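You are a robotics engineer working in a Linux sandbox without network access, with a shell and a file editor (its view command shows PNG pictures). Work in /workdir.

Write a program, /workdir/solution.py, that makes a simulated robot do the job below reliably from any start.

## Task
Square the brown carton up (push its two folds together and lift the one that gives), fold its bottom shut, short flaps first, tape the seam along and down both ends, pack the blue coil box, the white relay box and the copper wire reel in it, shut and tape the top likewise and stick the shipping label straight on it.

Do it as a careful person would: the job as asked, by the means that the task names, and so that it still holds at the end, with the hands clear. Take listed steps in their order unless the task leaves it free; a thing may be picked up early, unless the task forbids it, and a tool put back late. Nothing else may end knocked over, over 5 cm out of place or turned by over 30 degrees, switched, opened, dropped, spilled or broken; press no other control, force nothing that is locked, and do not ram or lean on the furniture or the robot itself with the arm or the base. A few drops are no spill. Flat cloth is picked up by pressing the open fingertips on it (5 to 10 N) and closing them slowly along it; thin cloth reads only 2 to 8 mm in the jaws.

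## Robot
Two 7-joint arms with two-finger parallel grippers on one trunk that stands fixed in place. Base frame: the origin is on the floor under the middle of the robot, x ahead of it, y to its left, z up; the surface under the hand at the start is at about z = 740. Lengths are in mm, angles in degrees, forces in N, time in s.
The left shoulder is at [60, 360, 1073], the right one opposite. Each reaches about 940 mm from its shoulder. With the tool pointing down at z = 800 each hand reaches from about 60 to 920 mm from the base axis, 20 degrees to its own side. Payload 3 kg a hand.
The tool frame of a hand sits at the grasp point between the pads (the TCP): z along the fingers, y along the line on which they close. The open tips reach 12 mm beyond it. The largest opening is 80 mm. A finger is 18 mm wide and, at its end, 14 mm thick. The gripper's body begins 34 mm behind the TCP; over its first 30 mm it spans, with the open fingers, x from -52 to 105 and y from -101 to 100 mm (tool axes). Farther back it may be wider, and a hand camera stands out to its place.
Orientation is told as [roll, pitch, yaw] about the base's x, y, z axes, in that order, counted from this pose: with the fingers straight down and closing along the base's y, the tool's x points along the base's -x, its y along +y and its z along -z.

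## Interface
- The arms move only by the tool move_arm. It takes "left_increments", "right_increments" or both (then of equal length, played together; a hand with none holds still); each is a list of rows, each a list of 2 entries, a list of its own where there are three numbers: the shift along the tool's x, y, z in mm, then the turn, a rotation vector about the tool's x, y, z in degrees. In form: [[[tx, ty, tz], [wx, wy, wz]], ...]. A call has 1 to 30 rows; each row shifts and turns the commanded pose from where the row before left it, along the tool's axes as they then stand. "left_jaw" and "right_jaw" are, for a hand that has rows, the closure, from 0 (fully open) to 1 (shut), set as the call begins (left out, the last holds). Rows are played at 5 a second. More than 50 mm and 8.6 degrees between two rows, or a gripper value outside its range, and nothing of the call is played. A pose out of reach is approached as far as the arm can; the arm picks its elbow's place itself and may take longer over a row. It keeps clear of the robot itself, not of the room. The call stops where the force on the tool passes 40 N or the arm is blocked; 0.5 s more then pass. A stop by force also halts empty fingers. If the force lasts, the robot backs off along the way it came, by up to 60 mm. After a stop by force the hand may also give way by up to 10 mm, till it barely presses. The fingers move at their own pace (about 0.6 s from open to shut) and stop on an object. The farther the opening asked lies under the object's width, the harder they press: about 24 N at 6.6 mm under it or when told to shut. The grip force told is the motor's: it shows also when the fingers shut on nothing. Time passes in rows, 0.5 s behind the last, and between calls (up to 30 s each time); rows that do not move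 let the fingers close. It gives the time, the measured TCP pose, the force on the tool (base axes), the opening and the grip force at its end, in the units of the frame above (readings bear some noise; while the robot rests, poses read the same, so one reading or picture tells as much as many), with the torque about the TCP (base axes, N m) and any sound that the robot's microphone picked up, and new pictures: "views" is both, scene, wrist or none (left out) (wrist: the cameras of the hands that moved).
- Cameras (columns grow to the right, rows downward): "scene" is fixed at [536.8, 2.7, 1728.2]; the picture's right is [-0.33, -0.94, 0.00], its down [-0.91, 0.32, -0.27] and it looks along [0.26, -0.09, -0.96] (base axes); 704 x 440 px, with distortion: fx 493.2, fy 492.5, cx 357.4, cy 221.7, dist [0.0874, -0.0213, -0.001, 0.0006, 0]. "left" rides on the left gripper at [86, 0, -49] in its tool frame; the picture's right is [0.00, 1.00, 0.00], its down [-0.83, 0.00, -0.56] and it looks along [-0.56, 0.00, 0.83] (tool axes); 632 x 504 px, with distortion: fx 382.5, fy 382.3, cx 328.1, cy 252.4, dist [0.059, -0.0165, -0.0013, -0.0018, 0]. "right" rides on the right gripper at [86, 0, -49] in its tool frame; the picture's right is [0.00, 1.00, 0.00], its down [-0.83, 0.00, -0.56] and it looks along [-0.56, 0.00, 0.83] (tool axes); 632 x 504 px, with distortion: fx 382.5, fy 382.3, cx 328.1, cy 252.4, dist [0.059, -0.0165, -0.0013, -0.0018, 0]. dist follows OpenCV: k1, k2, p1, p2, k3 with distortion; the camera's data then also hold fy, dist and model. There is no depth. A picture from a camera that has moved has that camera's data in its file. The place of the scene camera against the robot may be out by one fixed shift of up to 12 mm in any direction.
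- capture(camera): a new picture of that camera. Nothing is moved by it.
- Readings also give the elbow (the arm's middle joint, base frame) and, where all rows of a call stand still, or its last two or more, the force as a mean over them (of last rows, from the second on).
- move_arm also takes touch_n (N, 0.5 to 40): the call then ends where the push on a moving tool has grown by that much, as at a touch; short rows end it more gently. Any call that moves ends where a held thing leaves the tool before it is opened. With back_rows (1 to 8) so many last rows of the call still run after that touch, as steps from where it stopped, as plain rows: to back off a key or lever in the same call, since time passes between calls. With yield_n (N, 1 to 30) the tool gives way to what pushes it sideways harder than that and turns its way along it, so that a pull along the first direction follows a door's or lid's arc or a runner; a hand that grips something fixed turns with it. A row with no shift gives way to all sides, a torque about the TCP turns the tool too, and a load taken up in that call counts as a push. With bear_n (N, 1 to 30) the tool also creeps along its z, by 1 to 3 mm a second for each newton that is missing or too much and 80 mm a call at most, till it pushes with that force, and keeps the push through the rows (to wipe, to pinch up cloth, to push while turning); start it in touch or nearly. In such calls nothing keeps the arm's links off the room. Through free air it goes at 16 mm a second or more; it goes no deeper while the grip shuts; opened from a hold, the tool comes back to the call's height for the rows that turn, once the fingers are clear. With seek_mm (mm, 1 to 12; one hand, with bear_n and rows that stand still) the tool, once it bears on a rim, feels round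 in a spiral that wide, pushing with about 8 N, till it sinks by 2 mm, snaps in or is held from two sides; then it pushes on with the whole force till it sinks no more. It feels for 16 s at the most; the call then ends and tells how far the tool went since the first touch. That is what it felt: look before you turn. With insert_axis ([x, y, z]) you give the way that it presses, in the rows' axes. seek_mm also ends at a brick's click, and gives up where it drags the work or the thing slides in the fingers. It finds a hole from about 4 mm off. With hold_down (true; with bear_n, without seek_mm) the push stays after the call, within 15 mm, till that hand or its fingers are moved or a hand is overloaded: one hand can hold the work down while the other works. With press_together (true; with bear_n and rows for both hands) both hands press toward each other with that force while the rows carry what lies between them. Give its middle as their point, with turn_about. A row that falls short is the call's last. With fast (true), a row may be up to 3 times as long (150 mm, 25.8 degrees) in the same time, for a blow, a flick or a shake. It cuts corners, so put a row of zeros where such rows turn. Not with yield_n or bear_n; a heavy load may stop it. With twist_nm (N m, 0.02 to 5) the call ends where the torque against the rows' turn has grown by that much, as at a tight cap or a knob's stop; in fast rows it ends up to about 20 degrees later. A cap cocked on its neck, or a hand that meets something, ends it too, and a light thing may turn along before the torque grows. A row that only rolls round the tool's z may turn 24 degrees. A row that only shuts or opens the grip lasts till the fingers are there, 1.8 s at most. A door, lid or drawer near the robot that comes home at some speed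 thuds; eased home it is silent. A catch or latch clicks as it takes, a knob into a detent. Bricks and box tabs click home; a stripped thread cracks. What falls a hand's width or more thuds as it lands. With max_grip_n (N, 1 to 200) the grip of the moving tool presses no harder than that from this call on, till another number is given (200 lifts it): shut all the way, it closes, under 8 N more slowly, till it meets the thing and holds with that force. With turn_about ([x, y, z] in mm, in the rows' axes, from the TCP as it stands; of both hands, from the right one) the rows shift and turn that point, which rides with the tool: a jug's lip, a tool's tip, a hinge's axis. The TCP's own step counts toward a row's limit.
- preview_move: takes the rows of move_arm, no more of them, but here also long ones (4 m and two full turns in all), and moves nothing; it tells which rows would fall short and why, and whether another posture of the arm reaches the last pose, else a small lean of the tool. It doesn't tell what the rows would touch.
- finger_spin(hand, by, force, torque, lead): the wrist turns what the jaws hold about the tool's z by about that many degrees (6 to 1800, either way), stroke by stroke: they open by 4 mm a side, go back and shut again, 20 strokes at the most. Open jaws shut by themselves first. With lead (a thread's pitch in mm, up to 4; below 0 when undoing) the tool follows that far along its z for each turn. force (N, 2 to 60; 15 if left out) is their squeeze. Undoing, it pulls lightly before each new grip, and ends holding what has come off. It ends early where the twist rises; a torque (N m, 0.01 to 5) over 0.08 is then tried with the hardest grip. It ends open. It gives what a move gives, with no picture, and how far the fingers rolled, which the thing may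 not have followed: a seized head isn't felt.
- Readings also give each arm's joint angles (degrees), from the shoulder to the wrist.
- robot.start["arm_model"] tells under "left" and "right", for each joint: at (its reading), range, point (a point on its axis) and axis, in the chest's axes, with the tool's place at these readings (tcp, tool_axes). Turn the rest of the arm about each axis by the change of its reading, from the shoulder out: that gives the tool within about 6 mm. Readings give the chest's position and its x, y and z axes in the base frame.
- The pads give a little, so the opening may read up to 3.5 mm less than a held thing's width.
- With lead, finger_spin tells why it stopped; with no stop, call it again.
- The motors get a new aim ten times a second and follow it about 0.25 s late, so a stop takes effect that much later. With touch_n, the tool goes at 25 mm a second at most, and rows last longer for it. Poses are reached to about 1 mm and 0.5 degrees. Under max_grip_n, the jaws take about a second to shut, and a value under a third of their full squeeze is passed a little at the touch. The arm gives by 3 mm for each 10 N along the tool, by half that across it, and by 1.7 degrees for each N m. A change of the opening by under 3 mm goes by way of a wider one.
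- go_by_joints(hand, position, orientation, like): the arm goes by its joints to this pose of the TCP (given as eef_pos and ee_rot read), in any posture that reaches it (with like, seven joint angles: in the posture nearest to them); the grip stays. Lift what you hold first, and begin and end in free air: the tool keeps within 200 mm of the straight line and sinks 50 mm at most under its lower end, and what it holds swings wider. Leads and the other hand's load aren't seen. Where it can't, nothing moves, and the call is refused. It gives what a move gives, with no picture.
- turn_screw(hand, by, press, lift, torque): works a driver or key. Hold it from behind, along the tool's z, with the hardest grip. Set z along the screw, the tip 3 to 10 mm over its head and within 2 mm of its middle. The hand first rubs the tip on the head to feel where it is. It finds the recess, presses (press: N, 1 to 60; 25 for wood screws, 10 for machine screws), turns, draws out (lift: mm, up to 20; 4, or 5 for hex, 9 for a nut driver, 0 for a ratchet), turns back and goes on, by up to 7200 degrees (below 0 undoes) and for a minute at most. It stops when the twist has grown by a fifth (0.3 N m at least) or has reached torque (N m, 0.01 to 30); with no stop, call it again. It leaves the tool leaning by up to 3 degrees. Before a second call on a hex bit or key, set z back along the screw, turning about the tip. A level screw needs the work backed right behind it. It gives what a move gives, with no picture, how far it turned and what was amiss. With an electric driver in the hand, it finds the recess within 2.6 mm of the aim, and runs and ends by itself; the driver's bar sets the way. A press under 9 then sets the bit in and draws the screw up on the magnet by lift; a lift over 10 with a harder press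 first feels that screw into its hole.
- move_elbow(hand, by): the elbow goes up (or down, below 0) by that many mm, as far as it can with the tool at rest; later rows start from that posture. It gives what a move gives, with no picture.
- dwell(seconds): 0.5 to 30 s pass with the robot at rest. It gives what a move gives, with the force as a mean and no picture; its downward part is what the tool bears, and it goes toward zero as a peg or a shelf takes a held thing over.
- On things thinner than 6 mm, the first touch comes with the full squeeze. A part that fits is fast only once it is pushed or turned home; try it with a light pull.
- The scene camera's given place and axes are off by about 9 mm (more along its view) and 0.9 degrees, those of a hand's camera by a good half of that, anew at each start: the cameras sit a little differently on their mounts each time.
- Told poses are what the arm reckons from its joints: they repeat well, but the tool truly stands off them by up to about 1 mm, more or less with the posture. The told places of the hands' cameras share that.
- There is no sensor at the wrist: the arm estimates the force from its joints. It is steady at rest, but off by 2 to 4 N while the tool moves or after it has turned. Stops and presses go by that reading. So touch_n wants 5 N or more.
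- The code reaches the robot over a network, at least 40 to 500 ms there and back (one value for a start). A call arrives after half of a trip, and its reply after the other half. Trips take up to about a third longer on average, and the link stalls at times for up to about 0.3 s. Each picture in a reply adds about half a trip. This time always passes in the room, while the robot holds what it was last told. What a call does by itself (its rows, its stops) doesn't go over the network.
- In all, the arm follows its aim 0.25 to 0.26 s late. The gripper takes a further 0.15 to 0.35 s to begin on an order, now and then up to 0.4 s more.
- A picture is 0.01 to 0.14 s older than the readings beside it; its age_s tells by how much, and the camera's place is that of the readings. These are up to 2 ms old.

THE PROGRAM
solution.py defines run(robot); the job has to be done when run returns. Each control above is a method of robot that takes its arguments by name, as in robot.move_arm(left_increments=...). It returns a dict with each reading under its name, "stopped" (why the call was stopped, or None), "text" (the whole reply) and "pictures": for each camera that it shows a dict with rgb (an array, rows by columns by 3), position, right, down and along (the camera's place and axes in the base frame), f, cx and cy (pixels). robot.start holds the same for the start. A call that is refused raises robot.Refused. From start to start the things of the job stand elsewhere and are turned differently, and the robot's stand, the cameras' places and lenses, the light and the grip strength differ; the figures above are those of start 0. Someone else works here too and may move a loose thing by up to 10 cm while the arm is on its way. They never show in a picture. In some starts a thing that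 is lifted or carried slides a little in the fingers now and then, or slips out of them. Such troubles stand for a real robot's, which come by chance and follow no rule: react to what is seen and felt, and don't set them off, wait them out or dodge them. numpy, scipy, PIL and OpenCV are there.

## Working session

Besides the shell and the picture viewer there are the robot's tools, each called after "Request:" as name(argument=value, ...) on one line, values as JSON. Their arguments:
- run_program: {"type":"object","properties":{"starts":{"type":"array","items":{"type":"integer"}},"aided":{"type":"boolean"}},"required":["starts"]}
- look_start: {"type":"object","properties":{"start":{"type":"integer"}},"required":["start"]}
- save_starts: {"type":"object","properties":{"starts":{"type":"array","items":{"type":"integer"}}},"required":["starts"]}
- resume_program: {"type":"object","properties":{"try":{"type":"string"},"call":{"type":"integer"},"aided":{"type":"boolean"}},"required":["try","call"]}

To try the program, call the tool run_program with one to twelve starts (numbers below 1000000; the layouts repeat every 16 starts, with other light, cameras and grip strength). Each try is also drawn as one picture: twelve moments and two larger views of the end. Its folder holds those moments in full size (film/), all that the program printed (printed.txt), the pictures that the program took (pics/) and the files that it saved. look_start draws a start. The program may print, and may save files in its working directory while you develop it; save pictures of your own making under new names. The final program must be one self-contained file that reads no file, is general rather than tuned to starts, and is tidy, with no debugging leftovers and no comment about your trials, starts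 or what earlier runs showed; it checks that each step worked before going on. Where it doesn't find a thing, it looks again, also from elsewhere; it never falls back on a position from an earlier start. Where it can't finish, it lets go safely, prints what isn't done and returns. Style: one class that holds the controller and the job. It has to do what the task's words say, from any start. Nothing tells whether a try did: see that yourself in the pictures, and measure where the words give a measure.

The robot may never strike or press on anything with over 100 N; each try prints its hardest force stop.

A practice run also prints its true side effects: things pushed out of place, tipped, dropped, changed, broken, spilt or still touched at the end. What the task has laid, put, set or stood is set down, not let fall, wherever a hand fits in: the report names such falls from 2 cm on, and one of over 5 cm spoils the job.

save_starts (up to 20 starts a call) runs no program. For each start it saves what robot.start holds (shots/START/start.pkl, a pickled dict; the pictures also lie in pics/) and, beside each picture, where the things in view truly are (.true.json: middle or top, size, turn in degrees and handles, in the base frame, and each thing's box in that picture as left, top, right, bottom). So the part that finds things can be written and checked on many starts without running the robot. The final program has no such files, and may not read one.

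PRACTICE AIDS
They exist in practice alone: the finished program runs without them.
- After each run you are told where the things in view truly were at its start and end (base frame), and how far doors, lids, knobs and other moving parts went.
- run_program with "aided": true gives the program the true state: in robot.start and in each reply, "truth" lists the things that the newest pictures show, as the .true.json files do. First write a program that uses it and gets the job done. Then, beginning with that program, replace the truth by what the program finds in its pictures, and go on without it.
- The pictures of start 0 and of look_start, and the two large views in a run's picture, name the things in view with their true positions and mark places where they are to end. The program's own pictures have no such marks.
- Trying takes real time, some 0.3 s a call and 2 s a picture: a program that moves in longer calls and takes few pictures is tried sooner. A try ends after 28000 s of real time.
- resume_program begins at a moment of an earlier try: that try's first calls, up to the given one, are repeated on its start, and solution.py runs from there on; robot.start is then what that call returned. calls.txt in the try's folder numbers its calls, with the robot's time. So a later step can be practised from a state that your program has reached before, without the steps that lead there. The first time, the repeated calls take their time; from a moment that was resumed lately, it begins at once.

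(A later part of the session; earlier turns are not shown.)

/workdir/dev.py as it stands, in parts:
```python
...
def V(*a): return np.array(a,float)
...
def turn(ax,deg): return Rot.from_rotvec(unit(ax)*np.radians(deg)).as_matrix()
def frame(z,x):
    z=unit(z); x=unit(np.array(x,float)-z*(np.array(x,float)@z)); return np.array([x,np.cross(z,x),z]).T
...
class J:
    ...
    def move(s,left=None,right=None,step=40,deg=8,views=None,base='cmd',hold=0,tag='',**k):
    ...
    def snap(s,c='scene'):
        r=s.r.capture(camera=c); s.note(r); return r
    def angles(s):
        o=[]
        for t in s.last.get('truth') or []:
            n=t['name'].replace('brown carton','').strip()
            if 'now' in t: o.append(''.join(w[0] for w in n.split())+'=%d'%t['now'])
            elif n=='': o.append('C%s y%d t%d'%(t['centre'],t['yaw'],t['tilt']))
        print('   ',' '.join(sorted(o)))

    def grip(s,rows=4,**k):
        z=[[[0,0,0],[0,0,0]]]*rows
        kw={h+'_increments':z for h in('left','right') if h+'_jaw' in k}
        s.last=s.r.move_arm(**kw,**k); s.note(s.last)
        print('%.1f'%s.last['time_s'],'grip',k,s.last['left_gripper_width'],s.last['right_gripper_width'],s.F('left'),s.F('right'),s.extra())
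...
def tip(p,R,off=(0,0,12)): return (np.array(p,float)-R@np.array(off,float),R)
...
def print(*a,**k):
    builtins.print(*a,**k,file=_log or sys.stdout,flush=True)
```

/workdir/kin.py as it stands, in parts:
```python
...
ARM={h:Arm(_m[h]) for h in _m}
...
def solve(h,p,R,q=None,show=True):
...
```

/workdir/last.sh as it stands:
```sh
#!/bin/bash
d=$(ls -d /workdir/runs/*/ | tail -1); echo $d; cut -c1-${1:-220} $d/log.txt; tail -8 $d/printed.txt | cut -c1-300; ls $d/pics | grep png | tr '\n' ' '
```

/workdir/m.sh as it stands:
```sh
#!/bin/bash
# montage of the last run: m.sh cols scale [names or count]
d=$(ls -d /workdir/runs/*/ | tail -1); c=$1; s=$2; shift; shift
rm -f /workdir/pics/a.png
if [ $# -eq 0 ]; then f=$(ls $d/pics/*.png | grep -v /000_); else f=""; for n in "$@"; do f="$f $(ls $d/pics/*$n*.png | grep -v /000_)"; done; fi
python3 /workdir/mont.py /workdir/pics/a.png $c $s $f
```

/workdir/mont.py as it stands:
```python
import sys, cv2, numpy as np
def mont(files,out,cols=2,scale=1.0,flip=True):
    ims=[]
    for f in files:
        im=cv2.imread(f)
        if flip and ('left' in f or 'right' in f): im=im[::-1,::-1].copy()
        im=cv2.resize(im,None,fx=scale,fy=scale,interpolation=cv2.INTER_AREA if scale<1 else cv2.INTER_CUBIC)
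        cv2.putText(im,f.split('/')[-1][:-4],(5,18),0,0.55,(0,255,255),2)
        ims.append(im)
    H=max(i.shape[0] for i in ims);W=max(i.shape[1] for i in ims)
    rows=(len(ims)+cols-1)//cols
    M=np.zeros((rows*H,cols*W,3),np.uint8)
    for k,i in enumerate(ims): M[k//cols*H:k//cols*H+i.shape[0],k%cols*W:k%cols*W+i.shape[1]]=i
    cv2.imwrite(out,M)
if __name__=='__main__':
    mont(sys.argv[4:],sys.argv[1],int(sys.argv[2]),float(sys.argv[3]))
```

```bash
cd /workdir; ./last.sh 110
```

```text
/workdir/runs/018_start9/
    C[715.0, -283.0, 760.0] y-81 t10 bbf=0 btf=0 bw=75 fbf=0 ftf=0 lbf=0 ltf=0 lw=105
41.8  l at [ 691.5 -128.3  774.1] err [ 0.1 -1.   0.8] 0.2 F [-0.1 -2.8 -2.4] w 55.9  
    C[711.0, -252.0, 742.0] y-81 t0 bbf=0 btf=0 bw=97 fbf=0 ftf=0 lbf=0 ltf=0 lw=82 rbf=0 rtf=0
43.4  l at [685.1 -83.8 944.1] err [ 0.8 -0.9  0.8] 0.3 F [-0.1 -2.8 -1.4] w 55.9  
    C[707.0, -230.0, 742.0] y-81 t0 bbf=0 btf=0 bw=105 fbf=0 ftf=0 lbf=0 ltf=0 lw=74 rbf=0 rtf=0
45.0  l at [ 701.  -195.5  923.7] err [-1.5  6.   3.4] 1.4 F [-1.7 -2.5 -0.8] w 55.9  {'left hand out of reach
    C[706.0, -222.0, 742.0] y-81 t0 bbf=0 btf=0 bw=108 fbf=0 ftf=0 lbf=0 ltf=0 lw=71 rbf=0 rtf=0
46.1  l at [ 699.7 -195.8  917.2] err [-2.8  5.7 17.9] 0.7 F [-2.3 -0.7 -1.5] w 55.9  {'left hand out of reach
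    C[705.0, -220.0, 742.0] y-81 t0 bbf=0 btf=0 bw=109 fbf=0 ftf=0 lbf=0 ltf=0 lw=70 rbf=0 rtf=0
48.3  r at [ 758.6 -540.9  990.9] err [-0.8  3.2 -4. ] 0.5 F [-0.6  1.7  0.4] w 55.9  
    C[705.0, -218.0, 742.0] y-81 t0 bbf=0 btf=0 bw=126 fbf=0 ftf=0 lbf=0 ltf=0 lw=54 rbf=0 rtf=0
51.7  l at [ 689.2 -111.   894.3] err [ 0.9  0.9 -1. ] 0.3 F [-2.  -0.6 -0.5] w 55.9  
    C[705.0, -218.0, 742.0] y-81 t0 bbf=0 btf=0 bw=126 fbf=0 ftf=0 lbf=0 ltf=0 lw=54
53.4  l at [685.3 -88.4 883.5] err [ 0.6  0.7 -0.5] 0.4 F [-1.4 -1.7 -1.2] w 55.9  
    C[705.0, -218.0, 742.0] y-81 t0 bbf=0 btf=0 bw=126 fbf=0 ftf=0 lbf=0 ltf=0 lw=54
55.0  l at [682.3 -67.8 867.5] err [ 0.9  0.7 -1.1] 0.3 F [-1.8 -1.2  0.1] w 55.9  
    C[705.0, -218.0, 742.0] y-81 t0 bbf=0 btf=0 bw=126 fbf=0 ftf=0 lbf=0 ltf=0 lw=54
56.7  l at [679.2 -50.4 848.6] err [ 0.6  0.4 -1.2] 0.3 F [-3.4 -0.6 -0.8] w 55.9  
    C[705.0, -218.0, 742.0] y-81 t0 bbf=0 btf=0 bw=126 fbf=0 ftf=0 lbf=0 ltf=0 lw=54
58.3  l at [676.9 -35.6 826. ] err [ 0.5  0.9 -2. ] 0.2 F [-2.3 -1.4 -2.1] w 55.9  
    C[705.0, -218.0, 742.0] y-81 t0 bbf=0 btf=0 bw=126 fbf=0 ftf=0 lbf=0 ltf=0 lw=54
59.9  l at [675.2 -25.6 803. ] err [ 0.6 -0.  -1.3] 0.2 F [-0.2 -0.7  0.2] w 55.9  
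    C[705.0, -218.0, 742.0] y-81 t0 bbf=0 btf=0 bw=126 fbf=0 ftf=0 lbf=0 ltf=0 lw=54
61.6  l at [674.6 -18.3 778.2] err [ 1.   0.6 -0.8] 0.2 F [-2.2 -1.1 -0.4] w 55.9  
    C[705.0, -218.0, 742.0] y-81 t0 bbf=0 btf=0 bw=126 fbf=0 ftf=0 lbf=0 ltf=0 lw=54
63.2  l at [675.2 -25.3 809.2] err [ 0.6  0.3 -1.1] 0.2 F [-1.   0.5  0.6] w 55.9  
    C[705.0, -218.0, 742.0] y-81 t0 bbf=0 btf=0 bw=126 fbf=0 ftf=0 lbf=0 ltf=0 lw=54
64.9  l at [679.4 -49.9 854.7] err [ 0.8  0.9 -1.1] 0.2 F [-0.7 -1.1 -1. ] w 55.9  
    C[705.0, -218.0, 742.0] y-81 t0 bbf=0 btf=0 bw=126 fbf=0 ftf=0 lbf=0 ltf=0 lw=54
66.5  l at [685.4 -88.2 889.4] err [ 0.7  0.9 -0.6] 0.1 F [-1.9 -1.2 -1.1] w 55.9  
    C[705.0, -218.0, 742.0] y-81 t0 bbf=0 btf=0 bw=126 fbf=0 ftf=0 lbf=0 ltf=0 lw=54
67.9  l at [ 690.6 -122.8  904.6] err [ 0.4  1.2 -0.8] 0.2 F [-0.8  0.2 -0.2] w 55.9  
    C[705.0, -218.0, 742.0] y-81 t0 bbf=0 btf=0 bw=126 fbf=0 ftf=0 lbf=0 ltf=0 lw=54
69.2  l at [ 693.9 -148.   909.5] err [-0.2  0.8 -0.7] 0.2 F [-0.7 -1.1 -1.1] w 55.9  
    C[705.0, -218.0, 742.0] y-81 t0 bbf=0 btf=0 bw=126 fbf=0 ftf=0 lbf=0 ltf=0 lw=54
70.4  l at [ 698.4 -173.5  909.6] err [ 0.2  0.9 -0.7] 0.2 F [-1.8 -0.1 -0.1] w 55.9  
    C[705.0, -218.0, 742.0] y-81 t0 bbf=0 btf=0 bw=126 fbf=0 ftf=0 lbf=0 ltf=0 lw=54 pstb=0
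71.5  l at [ 696.6 -159.8  969.6] err [ 0.5  1.6 -1.3] 0.1 F [-3.  -1.5 -1.1] w 55.9  
    C[705.0, -218.0, 742.0] y-81 t0 bbf=0 btf=0 bw=126 fbf=0 ftf=0 lbf=0 ltf=0 lw=54 pstb=0
027_scene.png 034_scene.png 044_scene.png 053_scene.png 
```

```bash
cd /workdir; tail -3 runs/018_start9/calls.txt; cat > solution.py <<'E'
import sys; sys.path.insert(0,'/workdir')
from dev import *
from dev import print
def run(robot):
    j=J(robot); j.snap(); j.angles()
    c=j.truth['brown carton']; a=np.radians(c['yaw']+90)
    u=V(np.cos(a),np.sin(a),0); w=np.cross(Z,u)
    def RL(t): return frame(turn(u,-t)@-Z,w)
    O=V(*c['centre'][:2],740); th=j.truth['brown carton left wall']['now']
    B=O-w*110+Z*3.5; g=50
    def Rv(t,rad=0,lat=0):
        al=np.interp(t,[90,150],[15,0]); R=frame(turn(u,al)@-Z,-u)
        ta=np.radians(t); aa=np.radians(al)
        d=-np.cos(ta)*w+np.sin(ta)*Z; C=B+150*d; drop=g*np.sin(aa)
        if t<90-al: off=-3.5*np.sin(ta)-drop*np.tan(aa)*-1
        else: off=-3.5/np.sin(ta)+(drop-3.5)/np.tan(ta)
        off=max(off,-25)
        tipR=C+Z*(3.5-drop)+w*(off+lat)-d*rad
        return tip(tipR,R,(0,-g/2,12))
    K=(-9,0,12); L=O+w*113.5+Z*4
    j.move(left=[tip(L+w*15+Z*100,RL(0),K),tip(L+w*10,RL(0),K)],right=[(Rv(th,-10,-10)[0]+Z*50,Rv(th)[1]),Rv(th,-3,-8)],right_jaw=1-g/80); j.angles()
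    j.move(left=tip(L-w*2,RL(12),K),right=Rv(th,2,2),step=5,hold=2); j.angles()
    j.move(left=tip(L-w*1+Z*4,RL(24),K),right=[Rv(t,3,2) for t in(60,66,72)],step=10,hold=2); j.angles()
    j.move(right=[Rv(t,6,1) for t in(77,82)],step=10,hold=2); j.angles()
    j.move(left=[tip(L+w*20+Z*10,RL(24),K),tip(L+w*70+Z*150,RL(24),K),tip(L+w*250+Z*250,RL(0),K)]); j.angles()
    for t in (95,110,125,140,155,165,172):
        j.move(right=[Rv(x,6) for x in(t-8,t-4,t)],step=10,hold=2); j.angles()
    j.snap()
    for t in (150,120,100,90,80):
        j.move(right=[Rv(x,0) for x in(t+10,t)],step=15,hold=1); j.angles()
    p,R=j.cmd['right']; j.move(right=(p+Z*100-w*30,R)); j.angles()
    j.snap()
E
```

```text
39 70.4 s move_arm
40 71.5 s move_arm
41 71.6 s capture
```

Request:
resume_program(try="018_start9", call=40, aided=true)

```text
start 9: the program ran to its end; ended at 106 s after 21 calls; force stops 4, the hardest at 49 N; side effects: none; picture: runs/019_start9/film.png
truly, at the start (base frame, mm): brown carton middle [694.0, -136.0, 742.0], turned -81.0 degrees; blue coil box middle [724.0, 60.0, 758.0], turned -120.0 degrees; brown carton inside top [650.0, -143.0, 818.0], turned -81.0 degrees; white relay box middle [668.0, 259.0, 757.0], turned 141.0 degrees; copper wire reel middle [762.0, 212.0, 760.0], turned -32.0 degrees; shipping label middle [864.0, 142.0, 815.0], turned -114.0 degrees; brown carton left bottom flap middle [604.0, -115.0, 748.0], turned to 0.0 degrees (shut 90.0, open 0.0); brown carton front bottom flap middle [606.0, -150.0, 742.0], turned to 0.0 degrees (shut 90.0, open 0.0); brown carton back bottom flap middle [629.0, -298.0, 751.0], turned to 0.0 degrees (shut 90.0, open 0.0); brown carton left wall middle [688.0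, -101.0, 748.0], turned to 2.0 degrees (shut 90.0, open 0.0); masking tape middle [790.0, 355.0, 752.0], turned -90.0 degrees; brown carton back wall middle [717.0, -284.0, 751.0], turned to 178.0 degrees (shut 90.0, open 0.0); label feeder middle [894.0, 129.0, 777.0], turned -114.0 degrees; brown carton left top flap middle [772.0, -88.0, 748.0], turned to 0.0 degrees (shut 90.0, open 0.0); brown carton front top flap middle [781.0, -122.0, 742.0], turned to 0.0 degrees (shut 90.0, open 0.0); brown carton back top flap middle [805.0, -270.0, 751.0], turned to 0.0 degrees (shut 90.0, open 0.0)
truly, at the end (base frame, mm): brown carton middle [706.0, -221.0, 742.0], turned -80.0 degrees; brown carton inside top [662.0, -228.0, 818.0], turned -80.0 degrees; shipping label middle [864.0, 142.0, 815.0], turned -114.0 degrees; brown carton back wall middle [709.0, -241.0, 894.0], turned to 97.7 degrees (shut 90.0, open 0.0); brown carton right wall middle [726.0, -341.0, 818.0], turned to 82.3 degrees (shut 90.0, open 0.0); brown carton back bottom flap middle [621.0, -255.0, 894.0], turned to 0.0 degrees (shut 90.0, open 0.0); brown carton back top flap middle [796.0, -226.0, 894.0], turned to 0.0 degrees (shut 90.0, open 0.0); brown carton right bottom flap middle [642.0, -355.0, 818.0], turned to 0.1 degrees (shut 90.0, open 0.0); brown carton right top flap middle [809.0, -327.0, 818.0], turned to 0.1 degrees (shut 90.0, open 0.0); red tape gun middle [758.0, -507.0, 769.0], turned -8.0 degrees; brown carton left wall middle [689.0, -120.0, 818.0], turned to 82.3 degrees (shut 90.0, open 0.0); brown carton front bottom flap middle [618.0, -236.0, 742.0], turned to 0.2 degrees (shut 90.0, open 0.0); brown carton front top flap middle [793.0, -206.0, 742.0], turned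 to 0.2 degrees (shut 90.0, open 0.0); brown carton left bottom flap middle [605.0, -134.0, 818.0], turned to -0.0 degrees (shut 90.0, open 0.0); brown carton left top flap middle [773.0, -106.0, 818.0], turned to -0.0 degrees (shut 90.0, open 0.0); label feeder middle [894.0, 129.0, 777.0], turned -114.0 degrees
truly, parts that move: brown carton left bottom flap turns from 90 (shut) to 0 (open) degrees: 0 at the start, 0 to 0 on the way, -0 at the end; brown carton front bottom flap turns from 90 (shut) to 0 (open) degrees: 0 at the start, 0 to 0.2 on the way, 0.2 at the end; brown carton back bottom flap turns from 90 (shut) to 0 (open) degrees: 0 at the start, 0 to 0 on the way, 0 at the end; brown carton left wall turns from 90 (shut) to 0 (open) degrees: 2 at the start, 2 to 135.1 on the way, 82.3 at the end; brown carton back wall turns from 90 (shut) to 0 (open) degrees: 178 at the start, 45 to 178 on the way, 97.7 at the end; brown carton left top flap turns from 90 (shut) to 0 (open) degrees: 0 at the start, 0 to 0 on the way, -0 at the end; brown carton front top flap turns from 90 (shut) to 0 (open) degrees: 0 at the start, 0 to 0.2 on the way, 0.2 at the end; brown carton back top flap turns from 90 (shut) to 0 (open) degrees: 0 at the start, 0 to 0 on the way, 0 at the end
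```

```bash
cd /workdir; ./last.sh 110
```

```text
/workdir/runs/019_start9/
    C[705.0, -218.0, 742.0] y-81 t0 bbf=0 btf=0 bw=126 fbf=0 ftf=0 lbf=0 ltf=0 lw=54 rw=54
75.4  l at [684.4 -88.  758.2] err [ 0.1 -0.9  2.2] 0.2 F [-0.8 -1.8 -0.3] w 55.9  
75.4  r at [ 734.3 -400.9  876.5] err [0.2 1.1 0.6] 0.3 F [-0.1  3.6  4. ] w 50.0  
    C[705.0, -218.0, 742.0] y-81 t0 bbf=0 btf=0 bw=126 ftf=0 lbf=0 ltf=0 lw=54 rbf=0 rtf=0 rw=54
77.0  l at [686.4 -95.3 754.4] err [0.6 1.4 0.5] 0.1 F [-2.4  4.1 -1.3] w 55.9  
77.0  r at [ 733.  -390.7  875.7] err [ 0.9 -1.5  3.8] 0.4 F [ 3.1 -2.   6.2] w 50.0  
    C[706.0, -217.0, 742.0] y-81 t0 bbf=0 btf=0 bw=125 fbf=0 lbf=0 ltf=0 lw=55 rbf=0 rtf=0 rw=55
79.3  l at [685.3 -93.6 755.9] err [-0.1  0.3  0.6] 0.1 F [-1.5  2.7 -2.2] w 55.9  
79.3  r at [ 726.8 -349.7  896.6] err [ 1.1 -1.1  4.7] 0.5 F [ 1.7 -2.6 10. ] w 50.3  
    C[706.0, -217.0, 744.0] y-81 t1 bbf=0 btf=0 bw=105 fbf=0 lbf=0 ltf=0 lw=74 rbf=0 rtf=0 rw=74
81.1  r at [ 724.1 -330.9  901.6] err [ 1.9 -4.1  6.9] 0.6 F [ 2.3 -7.1 13. ] w 51.4  
    C[707.0, -221.0, 743.0] y-81 t1 bbf=0 btf=0 bw=97 fbf=0 lbf=0 ltf=0 lw=82 rbf=0 rtf=0 rw=82
84.7  l at [ 646.3  149.  1006.7] err [-0.4 -0.9  0.7] 0.2 F [-1.7 -0.4 -2.6] w 55.9  
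    C[707.0, -221.0, 742.0] y-81 t0 bbf=0 btf=0 bw=96 fbf=0 ftf=0 lw=83 rbf=0 rtf=0 rw=83
86.5  r at [ 718.8 -296.9  901.8] err [1.2 0.4 5.6] 0.6 F [ 0.2  0.3 10.2] w 52.5  
    C[707.0, -221.0, 742.0] y-81 t0 bbf=0 btf=0 bw=84 fbf=0 ftf=0 lbf=0 lw=95 rbf=0 rtf=0 rw=95
88.4  r at [ 713.  -260.3  894.8] err [1.1 1.  5. ] 0.7 F [1.3 1.6 9.2] w 51.1  
    C[707.0, -221.0, 742.0] y-81 t0 bbf=0 btf=0 bw=69 fbf=0 ftf=0 lbf=0 lw=110 rbf=0 rtf=0 rw=110
90.6  r at [ 707.2 -227.2  876.4] err [0.7 0.2 2.2] 0.7 F [1.3 1.6 6.3] w 50.3  
    C[707.0, -224.0, 742.0] y-81 t0 bbf=0 btf=0 bw=53 fbf=0 ftf=0 lbf=0 lw=126 rbf=0 rtf=0 rw=126
92.9  r at [ 705.7 -200.3  863.6] err [ 4.  -2.9 13.1] 1.0 F [-1.4 -6.6 22.6] w 48.8  
    C[708.0, -215.0, 742.0] y-81 t0 bbf=0 btf=0 bw=45 fbf=0 ftf=0 lbf=0 lw=135 rbf=0 rtf=0 rw=135
94.0  r at [ 707.7 -191.9  864.3] err [  9.7 -18.1  44.4] 3.0 F [0.6 0.  5.7] w 51.4 stopped in row 3 (right h
    C[711.0, -206.0, 742.0] y-81 t0 bbf=0 btf=0 bw=45 fbf=0 ftf=0 lbf=0 lw=135 rbf=0 rtf=0 rw=135
95.4  r at [ 709.1 -189.2  864.5] err [ 12.5 -24.2  68.2] 2.9 F [ 0.5 -0.3  7.5] w 48.5 stopped in row 4 (righ
    C[712.0, -204.0, 742.0] y-81 t0 bbf=0 btf=0 bw=45 fbf=0 ftf=0 lbf=0 lw=135 rbf=0 rtf=0 rw=135
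96.8  r at [ 710.9 -186.2  864.4] err [ 14.9 -24.8  85.4] 3.0 F [4.9 3.  7.1] w 48.8 stopped in row 4 (right h
    C[714.0, -201.0, 742.0] y-80 t0 bbf=0 btf=0 bw=45 fbf=0 ftf=0 lbf=0 lw=135 rbf=0 rtf=0 rw=135
98.3  r at [ 712.  -182.   864.7] err [13.9 -7.4 30.7] 3.1 F [1.5 3.  7.5] w 48.8 stopped in row 4 (right hand
    C[716.0, -197.0, 742.0] y-80 t0 bbf=0 btf=0 bw=45 fbf=0 ftf=0 lbf=0 ltf=0 lw=135 rbf=0 rtf=0 rw=135
100.1  r at [ 707.8 -235.7  884.6] err [ 0.1 -0.3 -0.9] 0.3 F [2.7 2.  1.4] w 48.8  
    C[706.0, -220.0, 742.0] y-80 t0 bbf=0 btf=0 bw=58 fbf=0 ftf=0 lbf=0 ltf=0 lw=121 rbf=0 rtf=0 rw=121
101.8  r at [ 715.5 -283.7  900.8] err [ 0.   0.5 -0.2] 0.4 F [2.4 4.  3.9] w 48.8  
    C[706.0, -221.0, 742.0] y-80 t0 bbf=0 btf=0 bw=78 fbf=0 ftf=0 lbf=0 ltf=0 lw=101 rbf=0 rtf=0 rw=101
103.2  r at [ 719.4 -309.2  902.8] err [-0.1  0.1  0.7] 0.3 F [1.9 2.1 5. ] w 48.8  
    C[706.0, -221.0, 742.0] y-80 t0 bbf=0 btf=0 bw=88 fbf=0 ftf=0 lbf=0 ltf=0 lw=92 rbf=0 rtf=0 rw=92
104.6  r at [ 723.1 -334.2  901.4] err [-0.2 -0.7  1.6] 0.1 F [2.3 2.7 7.2] w 48.8  
    C[706.0, -221.0, 742.0] y-80 t0 bbf=0 btf=0 bw=97 fbf=0 ftf=0 lbf=0 ltf=0 lw=82 rbf=0 rtf=0 rw=82
105.9  r at [ 727.1 -362.  1000.2] err [-0.9  1.1  0.4] 0.4 F [1.7 2.7 1.4] w 48.5  
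    C[706.0, -221.0, 742.0] y-80 t0 bbf=0 btf=0 bw=97 fbf=0 ftf=0 lbf=0 ltf=0 lw=82 rbf=0 rtf=0 rw=82
056_scene.png 073_scene.png 081_scene.png 
```

```bash
cd /workdir
tail -2 runs/019_start9/calls.txt
cat > t.py <<'E'
from dev import *
from kin import *
a=np.radians(10); u=V(np.cos(a),np.sin(a),0); w=np.cross(Z,u)
q=None
for p,R in [(V(560,-300,1000),frame(-Z,w)),(V(530,-280,950),frame(u-Z,w)),(V(530,-275,894),frame(u,w)),(V(600,-260,894),frame(u,w)),(V(640,-230,1000),frame(u-Z,w)),(V(750,-170,976),frame(-Z,w)),(V(700,-100,976),turn(Z,60)@frame(-Z,w))]:
    q,_,_=solve('right',p,R,q)
print(ARM['right'].rng.T)
E
python3 t.py
```

```text
60 105.9 s move_arm
61 106.0 s capture
r [ 560. -300. 1000.] q [  7.  -2.   0. 133.   0.  50.  87.] err 0.0 0.0 elbow [ 129. -352. 1392.] wrist [ 473. -310. 1207.]
r [ 530. -280.  950.] q [  8.   2.   1. 164.  -1. -31.  90.] err 0.0 0.0 elbow [ 152. -345. 1386.] wrist [ 325. -317. 1034.]
r [ 530. -275.  894.] q [-21.  37.  19. 174. -13. -33.  71.] err 285.3 82.3 elbow [ 305. -426. 1279.] wrist [ 196. -341.  911.]
r [ 600. -260.  894.] q [-62.  81.  52. 159. -27. -33.  21.] err 226.3 57.9 elbow [ 267. -613. 1072.] wrist [ 271. -265.  890.]
r [ 640. -230. 1000.] q [ 15.   8.   3. 142.  22. -15.  73.] err 0.1 0.0 elbow [ 179. -324. 1375.] wrist [ 433. -241. 1087.]
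r [ 750. -170.  976.] q [21. 35. -7. 82.  5. 63. 93.] err 0.0 0.0 elbow [ 296. -281. 1284.] wrist [ 664. -190. 1183.]
r [ 700. -100.  976.] q [21. 30.  1. 90. -1. 60. 42.] err 0.0 0.0 elbow [ 273. -275. 1305.] wrist [ 619. -134. 1183.]
[[-164.  -99. -164.    6. -164.  -33. -209.]
 [ 164.   99.  164.  174.  164.  179.  119.]]
```

```bash
cd /workdir; cat > t.py <<'E'
from dev import *
from kin import *
def sq(P,az,half,phi,tau=45):
    a=np.radians(az); s=V(np.cos(a),np.sin(a),0); w=np.cross(Z,s); out={}
    for h,g in(('left',1),('right',-1)):
        d=turn(w,-phi)@-Z
        R=frame(-g*w*np.sin(np.radians(tau))+d*np.cos(np.radians(tau)),g*w)
        out[h]=tip(P+g*w*half,R,(-9,0,12))
    return out
for name,az,half,path in [('first',0,113,[((690,-200,1000),0),((690,-200,860),60),((690,-200,890),15),((720,-200,867),-30),((720,-200,867),-45)]),
   ('turn',-20,78,[((680,-170,1000),0),((680,-170,868),70),((680,-170,890),25),((680,-170,853),-20),((680,-170,853),-35)])]:
  print(name)
  for h in('left','right'):
    q=None
    for P,phi in path:
        p,R=sq(V(*P),az,half,phi)[h]; print(phi,end=' '); q,_,_=solve(h,p,R,q)
E
python3 t.py
```

```text
first
0 l [ 690.  -72. 1002.] q [ 20.  35.  11.  88.  49.  45. -94.] err 0.0 0.0 elbow [ 287.  262. 1287.] wrist [ 602.   70. 1153.]
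60 l [688. -72. 861.] q [  65.   51.  -37.   98.  154.   41. -203.] err 0.0 0.0 elbow [ 225.  119. 1219.] wrist [529.  17. 993.]
15 l [689. -72. 892.] q [  20.   42.   16.   93.   64.   25. -123.] err 0.0 0.0 elbow [ 308.  247. 1253.] wrist [ 572.   40. 1047.]
-30 l [721. -72. 869.] q [ 16.  68.  13.  49.  41.  74. -71.] err 0.1 0.0 elbow [ 365.  252. 1116.] wrist [ 712.   94. 1020.]
-45 l [722. -72. 868.] q [ 16.  89.  28.  14.  29.  94. -52.] err 20.0 1.4 elbow [ 354.  237. 1003.] wrist [730. 123. 994.]
0 r [ 690. -328. 1002.] q [ -11.   23.    3.  102.   47.   71. -121.] err 0.0 0.0 elbow [ 256. -393. 1332.] wrist [ 614. -443. 1180.]
60 r [ 688. -328.  861.] q [  10.   32.  -18.  121.  114.   63. -209.] err 0.0 6.8 elbow [ 296. -347. 1299.] wrist [ 544. -424. 1004.]
15 r [ 689. -328.  892.] q [ -11.   29.    5.  111.   61.   53. -147.] err 0.0 0.0 elbow [ 281. -396. 1310.] wrist [ 592. -422. 1072.]
-30 r [ 721. -328.  869.] q [-14.  55.   7.  69.  35.  91. -96.] err 0.0 0.0 elbow [ 359. -423. 1189.] wrist [ 721. -468. 1045.]
-45 r [ 722. -328.  868.] q [-14.  69.   9.  47.  33. 108. -80.] err 0.2 0.0 elbow [ 377. -426. 1113.] wrist [ 756. -485. 1026.]
turn
0 l [ 712.  -83. 1002.] q [ 18.  49.  12.  63.  39.  69. -99.] err 0.0 0.0 elbow [ 332.  253. 1219.] wrist [ 677.   75. 1158.]
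70 l [710. -82. 869.] q [  50.   52.  -27.   92.  136.   58. -209.] err 0.0 3.1 elbow [ 276.  158. 1210.] wrist [581.  64. 981.]
25 l [711. -82. 892.] q [  17.   49.   16.   83.   57.   38. -139.] err 0.0 0.0 elbow [ 330.  253. 1223.] wrist [ 619.   57. 1042.]
-20 l [712. -83. 855.] q [ 16.  79.  24.  31.  22.  85. -82.] err 13.7 0.7 elbow [ 362.  237. 1058.] wrist [ 720.   80. 1015.]
-35 l [713. -83. 855.] q [ 12.  81.  33.  31.  14.  94. -70.] err 50.8 3.0 elbow [ 366.  247. 1053.] wrist [ 726.   99. 1005.]
0 r [ 648. -257. 1002.] q [   1.    9.    1.  123.   62.   48. -113.] err 0.0 0.0 elbow [ 192. -356. 1372.] wrist [ 530. -345. 1172.]
70 r [ 646. -257.  869.] q [  72.   50.  -61.  138.  164.   70. -209.] err 9.1 3.0 elbow [ 211. -128. 1246.] wrist [ 452. -285.  979.]
25 r [ 647. -257.  892.] q [   7.   19.   -0.  127.  105.   31. -168.] err 0.1 0.0 elbow [ 240. -337. 1345.] wrist [ 521. -302. 1073.]
-20 r [ 649. -257.  855.] q [  -6.   31.    6.  113.   60.   55. -107.] err 0.0 0.0 elbow [ 293. -377. 1302.] wrist [ 584. -370. 1039.]
-35 r [ 649. -258.  855.] q [ -9.  36.   6. 106.  54.  68. -94.] err 0.0 0.0 elbow [ 312. -391. 1279.] wrist [ 614. -396. 1028.]
```

```bash
cd /workdir; cat >> dev.py <<'E'
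def axes(az): a=np.radians(az); u=V(np.cos(a),np.sin(a),0); return u,np.cross(Z,u)
def sqpose(P,az,half,phi,tau=42):
    s,w=axes(az); d=turn(w,-phi)@-Z; t=np.radians(tau)
    return {h:tip(P+g*w*half,frame(-g*w*np.sin(t)+d*np.cos(t),g*w),(-9,0,12)) for h,g in(('left',1),('right',-1))}
def both(ps): return {h:[p[h] for p in ps] for h in('left','right')}
E
cat > solution.py <<'E'
import sys; sys.path.insert(0,'/workdir')
from dev import *
from dev import print
def run(robot):
    j=J(robot); j.snap(); j.angles()
    c=j.truth['brown carton']; az=c['yaw']+90; u,w=axes(az)
    O=V(*c['centre'][:2],740); th=j.truth['brown carton left wall']['now']
    P=O+Z*115-w*112/np.tan(np.radians(th)); H=113.5
    j.move(**both([sqpose(P+Z*140,az,H+35,20),sqpose(P+Z*60,az,H+25,50),sqpose(P,az,H+15,50)]),left_jaw=.45,right_jaw=.45); j.angles(); j.q()
    j.move(**sqpose(P,az,H-5,50),step=6,hold=2); j.angles()
    C0=P-Z*36.5; C1=V(650,-130,0)
    def at(b,up,half=H-5):
        k=b/90; a=az*(1-k); u,w=axes(a); r=np.radians(b)
        C=C0*(1-k)+C1*k; C[2]=740+127*np.sin(r)+78.5*np.cos(r)+up
        return sqpose(C+turn(w,b)@Z*36.5,a,half,50-b)
    j.move(**both([at(0,6),at(10,6),at(20,6),at(30,6)]),step=15,deg=5); j.angles(); j.q()
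    j.move(**both([at(b,6) for b in(40,50,60)]),step=15,deg=5); j.angles(); j.q()
    j.move(**both([at(b,6) for b in(70,80,90)]),step=15,deg=5); j.angles(); j.q()
    j.move(**at(90,-1),step=4,hold=2); j.angles(); j.snap()
    j.move(**at(90,-1,H+20),step=10); j.angles()
    j.move(**both([sqpose(C1+Z*1000,0,H+50,-10),sqpose(C1+Z*1100,0,H+200,0,0)])); j.angles(); j.snap()
E
```

```text
(no output)
```

Request:
resume_program(try="019_start9", call=60, aided=true)

```text
start 9: the program ran to its end; ended at 128 s after 11 calls; force stops 4, the hardest at 49 N; side effects: none; picture: runs/020_start9/film.png
truly, at the start (base frame, mm): brown carton middle [694.0, -136.0, 742.0], turned -81.0 degrees; blue coil box middle [724.0, 60.0, 758.0], turned -120.0 degrees; brown carton inside top [650.0, -143.0, 818.0], turned -81.0 degrees; white relay box middle [668.0, 259.0, 757.0], turned 141.0 degrees; copper wire reel middle [762.0, 212.0, 760.0], turned -32.0 degrees; shipping label middle [864.0, 142.0, 815.0], turned -114.0 degrees; brown carton left bottom flap middle [604.0, -115.0, 748.0], turned to 0.0 degrees (shut 90.0, open 0.0); brown carton front bottom flap middle [606.0, -150.0, 742.0], turned to 0.0 degrees (shut 90.0, open 0.0); brown carton back bottom flap middle [629.0, -298.0, 751.0], turned to 0.0 degrees (shut 90.0, open 0.0); brown carton left wall middle [688.0, -101.0, 748.0], turned to 2.0 degrees (shut 90.0, open 0.0); masking tape middle [790.0, 355.0, 752.0], turned -90.0 degrees; brown carton back wall middle [717.0, -284.0, 751.0], turned to 178.0 degrees (shut 90.0, open 0.0); label feeder middle [894.0, 129.0, 777.0], turned -114.0 degrees; brown carton left top flap middle [772.0, -88.0, 748.0], turned to 0.0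 degrees (shut 90.0, open 0.0); brown carton front top flap middle [781.0, -122.0, 742.0], turned to 0.0 degrees (shut 90.0, open 0.0); brown carton back top flap middle [805.0, -270.0, 751.0], turned to 0.0 degrees (shut 90.0, open 0.0)
truly, at the end (base frame, mm): brown carton middle [573.0, -129.0, 866.0], turned -90.0 degrees; blue coil box middle [621.0, 150.0, 758.0], turned 0.0 degrees; brown carton inside top [650.0, -129.0, 911.0], turned -90.0 degrees; copper wire reel middle [762.0, 212.0, 760.0], turned -32.0 degrees; shipping label middle [864.0, 142.0, 815.0], turned -114.0 degrees; brown carton right bottom flap middle [650.0, -241.0, 951.0], turned to 0.1 degrees (shut 90.0, open 0.0); brown carton left bottom flap middle [649.0, -17.0, 951.0], turned to -0.0 degrees (shut 90.0, open 0.0); brown carton right wall middle [650.0, -241.0, 866.0], turned to 89.6 degrees (shut 90.0, open 0.0); brown carton left wall middle [649.0, -17.0, 866.0], turned to 89.6 degrees (shut 90.0, open 0.0); brown carton back bottom flap middle [726.0, -129.0, 955.0], turned to 0.0 degrees (shut 90.0, open 0.0); brown carton front bottom flap middle [573.0, -129.0, 955.0], turned to 0.2 degrees (shut 90.0, open 0.0); red tape gun middle [758.0, -507.0, 769.0], turned -8.0 degrees; brown carton right top flap middle [650.0, -241.0, 782.0], turned to 0.1 degrees (shut 90.0, open 0.0); brown carton left top flap middle [649.0, -17.0, 782.0], turned to -0.0 degrees (shut 90.0, open 0.0); brown carton back wall middle [726.0, -129.0, 866.0], turned to 90.4 degrees (shut 90.0, open 0.0); masking tape middle [790.0, 355.0, 752.0], turned -90.0 degrees
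truly, parts that move: brown carton left bottom flap turns from 90 (shut) to 0 (open) degrees: 0 at the start, 0 to 0 on the way, -0 at the end; brown carton front bottom flap turns from 90 (shut) to 0 (open) degrees: 0 at the start, 0 to 0.2 on the way, 0.2 at the end; brown carton back bottom flap turns from 90 (shut) to 0 (open) degrees: 0 at the start, 0 to 0 on the way, 0 at the end; brown carton left wall turns from 90 (shut) to 0 (open) degrees: 2 at the start, 2 to 135.1 on the way, 89.6 at the end; brown carton back wall turns from 90 (shut) to 0 (open) degrees: 178 at the start, 45 to 178 on the way, 90.4 at the end; brown carton left top flap turns from 90 (shut) to 0 (open) degrees: 0 at the start, 0 to 0 on the way, -0 at the end; brown carton front top flap turns from 90 (shut) to 0 (open) degrees: 0 at the start, 0 to 0.6 on the way, 0.6 at the end; brown carton back top flap turns from 90 (shut) to 0 (open) degrees: 0 at the start, 0 to 0 on the way, -0 at the end
```

```bash
cd /workdir; ./last.sh 150; ./m.sh 2 0.9
```

```text
/workdir/runs/020_start9/
    bbf=0 btf=0 bw=97 fbf=0 lbf=0 ltf=0 lw=82 rbf=0 rtf=0
112.4  l at [681.6 -94.8 857.9] err [0.  0.5 1. ] 0.2 F [-1.9 -2.3 -1. ] w 44.0  
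112.4  r at [ 731.  -376.5  857. ] err [-0.3  0.8  0.1] 0.2 F [2.5 3.7 3.3] w 43.7  
    C[706.0, -221.0, 742.0] y-80 t0 bbf=0 btf=0 bw=97 fbf=0 ftf=0 lbf=0 ltf=0 lw=82 rbf=0 rtf=0
    q [-17.6, 78.4, 64.3, 90.2, -153.4, 24.5, 27.9] [-45.4, 46.0, 39.3, 106.7, 63.0, 37.3, -192.5]
114.2  l at [ 686.1 -110.7  857.4] err [1.1 4.3 0.5] 0.3 F [-4.8  4.5 -1.8] w 44.0  
114.2  r at [ 728.2 -363.5  857.2] err [ 0.4 -5.9  0.3] 0.7 F [ 5.4 -5.9  4.8] w 43.7  
    C[710.0, -237.0, 742.0] y-81 t0 bbf=0 btf=0 bw=89 fbf=0 ftf=0 lbf=0 ltf=0 lw=90 rbf=0 rtf=0
116.8  l at [692.8 -72.5 912.6] err [0.9 3.7 0.8] 0.2 F [-2.   5.9 -2. ] w 44.0  
116.8  r at [ 721.5 -327.3  911.3] err [ 1.  -6.3 -0.5] 0.6 F [ 3.8 -5.1  2.8] w 43.7  
    C[651.0, -206.0, 811.0] y-84 t30 bbf=0 btf=0 bw=89 fbf=0 ftf=0 lbf=0 ltf=0 lw=90 rbf=0 rtf=0
    q [-21.8, 72.7, 65.1, 93.9, -77.0, 19.5, -23.2] [-30.3, 33.8, 28.0, 105.7, 43.5, 46.1, -142.7]
119.3  l at [695.9 -36.5 916.3] err [ 1.5  3.9 -0. ] 0.2 F [-2.  6. -3.] w 44.0  
119.3  r at [ 709.4 -292.2  915.3] err [ 0.6 -5.8 -1. ] 0.4 F [ 3.7 -6.1  3.4] w 43.7  
    C[604.0, -170.0, 856.0] y-87 t60 bbf=0 btf=0 bw=89 fbf=0 ftf=0 lbf=0 ltf=0 lw=90 rbf=0 rtf=0
    q [-26.6, 82.7, 78.3, 86.5, -47.1, 48.6, -40.6] [-21.0, 38.5, 20.9, 92.3, 29.9, 68.1, -107.6]
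121.9  l at [690.5  -2.3 876.4] err [2.1 4.5 1.2] 0.2 F [-0.2  7.2 -0.4] w 44.0  
121.9  r at [ 688.8 -258.1  875.1] err [ 0.4 -4.9 -0.1] 0.3 F [ 4.2 -7.3  5.5] w 43.7  
    C[574.0, -129.0, 872.0] y-90 t89 bbf=0 btf=0 bw=90 fbf=0 ftf=0 lbf=0 ltf=0 lw=90 rbf=0 rtf=0
    q [-18.4, 86.4, 74.1, 63.7, -22.8, 76.4, -44.4] [-15.8, 53.2, 18.4, 74.7, 27.7, 90.1, -83.0]
123.3  l at [690.   -2.4 869.1] err [1.6 4.4 0.9] 0.3 F [-0.8  6.9  1.1] w 44.0  
123.3  r at [ 689.4 -258.4  868.5] err [ 1.  -5.2  0.3] 0.3 F [ 4.6 -6.5  7.9] w 43.7  
    C[574.0, -129.0, 866.0] y-90 t90 bbf=0 btf=0 bw=90 fbf=0 ftf=0 lbf=0 ltf=0 lw=89 rbf=0 rtf=0
124.8  l at [688.5  18.4 869.1] err [0.1 0.2 0.9] 0.2 F [-0.7 -1.  -0.5] w 44.0  
124.8  r at [ 688.3 -278.5  867.8] err [-0.1 -0.3 -0.4] 0.2 F [3.  4.  5.2] w 43.7  
    C[573.0, -129.0, 866.0] y-90 t90 bbf=0 btf=0 bw=90 fbf=0 ftf=0 lbf=0 ltf=0 lw=89 rbf=0 rtf=0 rw=89
127.6  l at [ 649.6  193.3 1113.2] err [-0.4  0.8  1.2] 0.1 F [-1.2 -0.8 -0.2] w 44.0  
127.6  r at [ 650.2 -452.8 1111.5] err [ 0.2 -0.3 -0.5] 0.1 F [2.9 2.6 2.6] w 43.7  
    C[573.0, -129.0, 866.0] y-90 t90 bbf=0 bw=90 fbf=0 lbf=0 ltf=0 lw=89 rbf=0 rtf=0 rw=89
083_scene.png 092_scene.png 095_scene.png 
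```

```bash
cd /workdir
cat > solution.py <<'E'
import sys; sys.path.insert(0,'/workdir')
from dev import *
from dev import print
def run(robot):
    j=J(robot); j.snap(); j.angles()
    C0=V(650,-129,0); C=V(680,-150,0); AZ=-20
    def g(k,z):
        u,w=axes(70*k); return (C0*(1-k)+C*k-u*76.7+Z*z,frame(-Z,w))
    j.move(right=[g(0,1060),g(0,975)],right_jaw=.3); j.grip(right_jaw=1); j.angles()
    j.move(right=[g(k,976) for k in(.2,.4,.6,.8,1)],step=15,deg=5); j.angles()
    j.grip(right_jaw=.5); j.move(right=g(1,1060)); j.angles()
    s,w=axes(AZ); H=C+Z*917
    def lp(a,r,t,gap=0):
        a=np.radians(a); t=np.radians(t); o={}
        for h,g in(('left',1),('right',-1)):
            d=Z*np.cos(a)-g*w*np.sin(a); n=-g*w*np.cos(a)-Z*np.sin(a)
            o[h]=tip(H+g*w*75+d*r+n*gap,frame(-Z*np.cos(t)-g*w*np.sin(t),g*w),(9,0,12))
        return o
    j.move(**both([lp(0,140,20,12),lp(0,58,20,12)]),left_jaw=.3,right_jaw=.3); j.angles(); j.q()
    j.move(**both([lp(-a,58,np.interp(a,[0,60],[20,5])) for a in range(0,91,10)]),step=15,hold=2); j.angles(); j.snap()
    j.move(**both([lp(-60,65,5,5),lp(-30,75,5,10),lp(-30,170,5,10)]),step=20); j.angles()
    j.snap()
E
```

```text
(no output)
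```

Request:
resume_program(try="020_start9", call=70, aided=true)

```text
start 9: the program ran to its end; ended at 153 s after 11 calls; force stops 0; side effects: none; picture: runs/021_start9/film.png
truly, at the start (base frame, mm): brown carton middle [694.0, -136.0, 742.0], turned -81.0 degrees; blue coil box middle [724.0, 60.0, 758.0], turned -120.0 degrees; brown carton inside top [650.0, -143.0, 818.0], turned -81.0 degrees; white relay box middle [668.0, 259.0, 757.0], turned 141.0 degrees; copper wire reel middle [762.0, 212.0, 760.0], turned -32.0 degrees; shipping label middle [864.0, 142.0, 815.0], turned -114.0 degrees; brown carton left bottom flap middle [604.0, -115.0, 748.0], turned to 0.0 degrees (shut 90.0, open 0.0); brown carton front bottom flap middle [606.0, -150.0, 742.0], turned to 0.0 degrees (shut 90.0, open 0.0); brown carton back bottom flap middle [629.0, -298.0, 751.0], turned to 0.0 degrees (shut 90.0, open 0.0); brown carton left wall middle [688.0, -101.0, 748.0], turned to 2.0 degrees (shut 90.0, open 0.0); masking tape middle [790.0, 355.0, 752.0], turned -90.0 degrees; brown carton back wall middle [717.0, -284.0, 751.0], turned to 178.0 degrees (shut 90.0, open 0.0); label feeder middle [894.0, 129.0, 777.0], turned -114.0 degrees; brown carton left top flap middle [772.0, -88.0, 748.0], turned to 0.0 degrees (shut 90.0, open 0.0); brown carton front top flap middle [781.0, -122.0, 742.0], turned to 0.0 degrees (shut 90.0, open 0.0); brown carton back top flap middle [805.0, -270.0, 751.0], turned to 0.0 degrees (shut 90.0, open 0.0)
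truly, at the end (base frame, mm): brown carton middle [656.0, -222.0, 866.0], turned -20.0 degrees; blue coil box middle [621.0, 150.0, 758.0], turned 0.0 degrees; brown carton inside top [683.0, -150.0, 911.0], turned -20.0 degrees; white relay box middle [668.0, 259.0, 757.0], turned 141.0 degrees; copper wire reel middle [762.0, 212.0, 760.0], turned -32.0 degrees; shipping label middle [864.0, 142.0, 815.0], turned -114.0 degrees; brown carton front bottom flap middle [647.0, -248.0, 944.0], turned to -46.1 degrees (shut 90.0, open 0.0); brown carton back bottom flap middle [733.0, -58.0, 944.0], turned to -45.7 degrees (shut 90.0, open 0.0); brown carton left bottom flap middle [585.0, -114.0, 951.0], turned to -0.0 degrees (shut 90.0, open 0.0); brown carton back wall middle [723.0, -84.0, 866.0], turned to 95.9 degrees (shut 90.0, open 0.0); brown carton right bottom flap middle [795.0, -192.0, 951.0], turned to 0.1 degrees (shut 90.0, open 0.0); brown carton left wall middle [585.0, -114.0, 866.0], turned to 84.1 degrees (shut 90.0, open 0.0); brown carton right wall middle [795.0, -191.0, 866.0], turned to 84.1 degrees (shut 90.0, open 0.0); brown carton front top flap middle [656.0, -222.0, 778.0], turned to 0.3 degrees (shut 90.0, open 0.0); brown carton back top flap middle [723.0, -84.0, 778.0], turned to 0.7 degrees (shut 90.0, open 0.0); brown carton left top flap middle [585.0, -114.0, 782.0], turned to -0.0 degrees (shut 90.0, open 0.0)
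truly, parts that move: brown carton left bottom flap turns from 90 (shut) to 0 (open) degrees: 0 at the start, 0 to 0 on the way, -0 at the end; brown carton front bottom flap turns from 90 (shut) to 0 (open) degrees: 0 at the start, -90.4 to 0.2 on the way, -46.1 at the end; brown carton back bottom flap turns from 90 (shut) to 0 (open) degrees: 0 at the start, -89.7 to 0 on the way, -45.7 at the end; brown carton left wall turns from 90 (shut) to 0 (open) degrees: 2 at the start, 2 to 90.3 on the way, 84.1 at the end; brown carton back wall turns from 90 (shut) to 0 (open) degrees: 178 at the start, 89.7 to 178 on the way, 95.9 at the end; brown carton left top flap turns from 90 (shut) to 0 (open) degrees: 0 at the start, 0 to 0 on the way, -0 at the end; brown carton front top flap turns from 90 (shut) to 0 (open) degrees: 0 at the start, 0 to 0.6 on the way, 0.3 at the end; brown carton back top flap turns from 90 (shut) to 0 (open) degrees: 0 at the start, 0 to 0.7 on the way, 0.7 at the end
```

```bash
cd /workdir; ./last.sh 150; tail -2 runs/021*/calls.txt; ./m.sh 2 0.9
```

```text
/workdir/runs/021_start9/
    C[573.0, -129.0, 866.0] y-90 t90 bbf=0 bw=90 fbf=0 lbf=0 ltf=0 lw=89 rbf=0 rtf=0 rw=89
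133.7  r at [ 573.8 -128.7  975.2] err [0.5 0.3 0.2] 0.2 F [0.3 0.5 0.9] w 55.5  
135.7 grip {'right_jaw': 1} 44.0 3.3 [-1.2  0.8  0. ] [0.5 0.6 0.6] 
    C[573.0, -129.0, 866.0] y-90 t90 bbf=0 bw=90 fbf=0 ftf=0 lbf=0 ltf=0 lw=89 rbf=0 rtf=0 rw=89
139.3  r at [ 653.5 -222.5  975.1] err [-0.3 -0.4 -0.9] 0.4 F [-0.5  1.1  1.8] w 3.3  
    C[654.0, -223.0, 867.0] y-20 t90 bbf=0 bw=96 fbf=0 ftf=0 lbf=0 ltf=0 lw=83 rbf=0 rtf=0 rw=83
141.2 grip {'right_jaw': 0.5} 44.0 40.3 [-2.6 -0.2  1.4] [1.3 2.8 2. ] 
142.4  r at [ 653.9 -222.5 1059.3] err [ 0.1 -0.4 -0.7] 0.4 F [ 0.3  2.  -0.7] w 40.3  
    C[654.0, -224.0, 866.0] y-20 t90 bbf=0 bw=96 fbf=0 ftf=0 lbf=0 ltf=0 lw=83 rbf=0 rtf=0 rw=83
146.8  l at [700.4 -94.6 989.6] err [0.3 0.3 0.2] 0.4 F [-2.8 -1.6 -0.9] w 55.9  
146.8  r at [ 660.1 -205.2  989.2] err [ 0.2 -0.1 -0.2] 0.3 F [2.9 2.  2.8] w 56.2  
    C[654.0, -224.0, 866.0] y-20 t90 bbf=0 btf=0 bw=96 fbf=0 ftf=0 lbf=0 ltf=0 lw=83 rbf=0 rw=83
    q [-1.5, 68.2, 69.0, 58.1, -43.0, 74.9, -61.5] [-23.1, 16.0, 36.2, 117.7, 11.8, 39.6, -67.3]
149.8  l at [723.3 -32.1 931.9] err [0.5 0.4 2.2] 0.2 F [-4.  -0.8  3.2] w 55.9  
149.8  r at [ 637.6 -267.9  931.7] err [ 0.4 -0.4  2. ] 0.3 F [2.9 3.1 8.6] w 56.2  
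    C[657.0, -222.0, 866.0] y-20 t90 bbf=-89 btf=0 bw=96 fbf=-90 ftf=0 lbf=0 ltf=0 lw=84 rbf=0 rw=84
152.9  l at [ 728.7  -15.2 1082. ] err [-0.4  0.   0. ] 0.1 F [-1.9  0.5 -0.2] w 55.9  
152.9  r at [ 630.8 -285.1 1081.2] err [-0.1 -0.3 -0.8] 0.4 F [2.3 2.7 4.1] w 56.2  
    C[656.0, -222.0, 866.0] y-20 t90 bbf=-45 btf=0 bw=95 fbf=-46 ftf=0 lbf=0 ltf=0 lw=84 rbf=0 rw=84
098_scene.png 108_scene.png 110_scene.png 80 152.9 s move_arm
81 153.0 s capture
```

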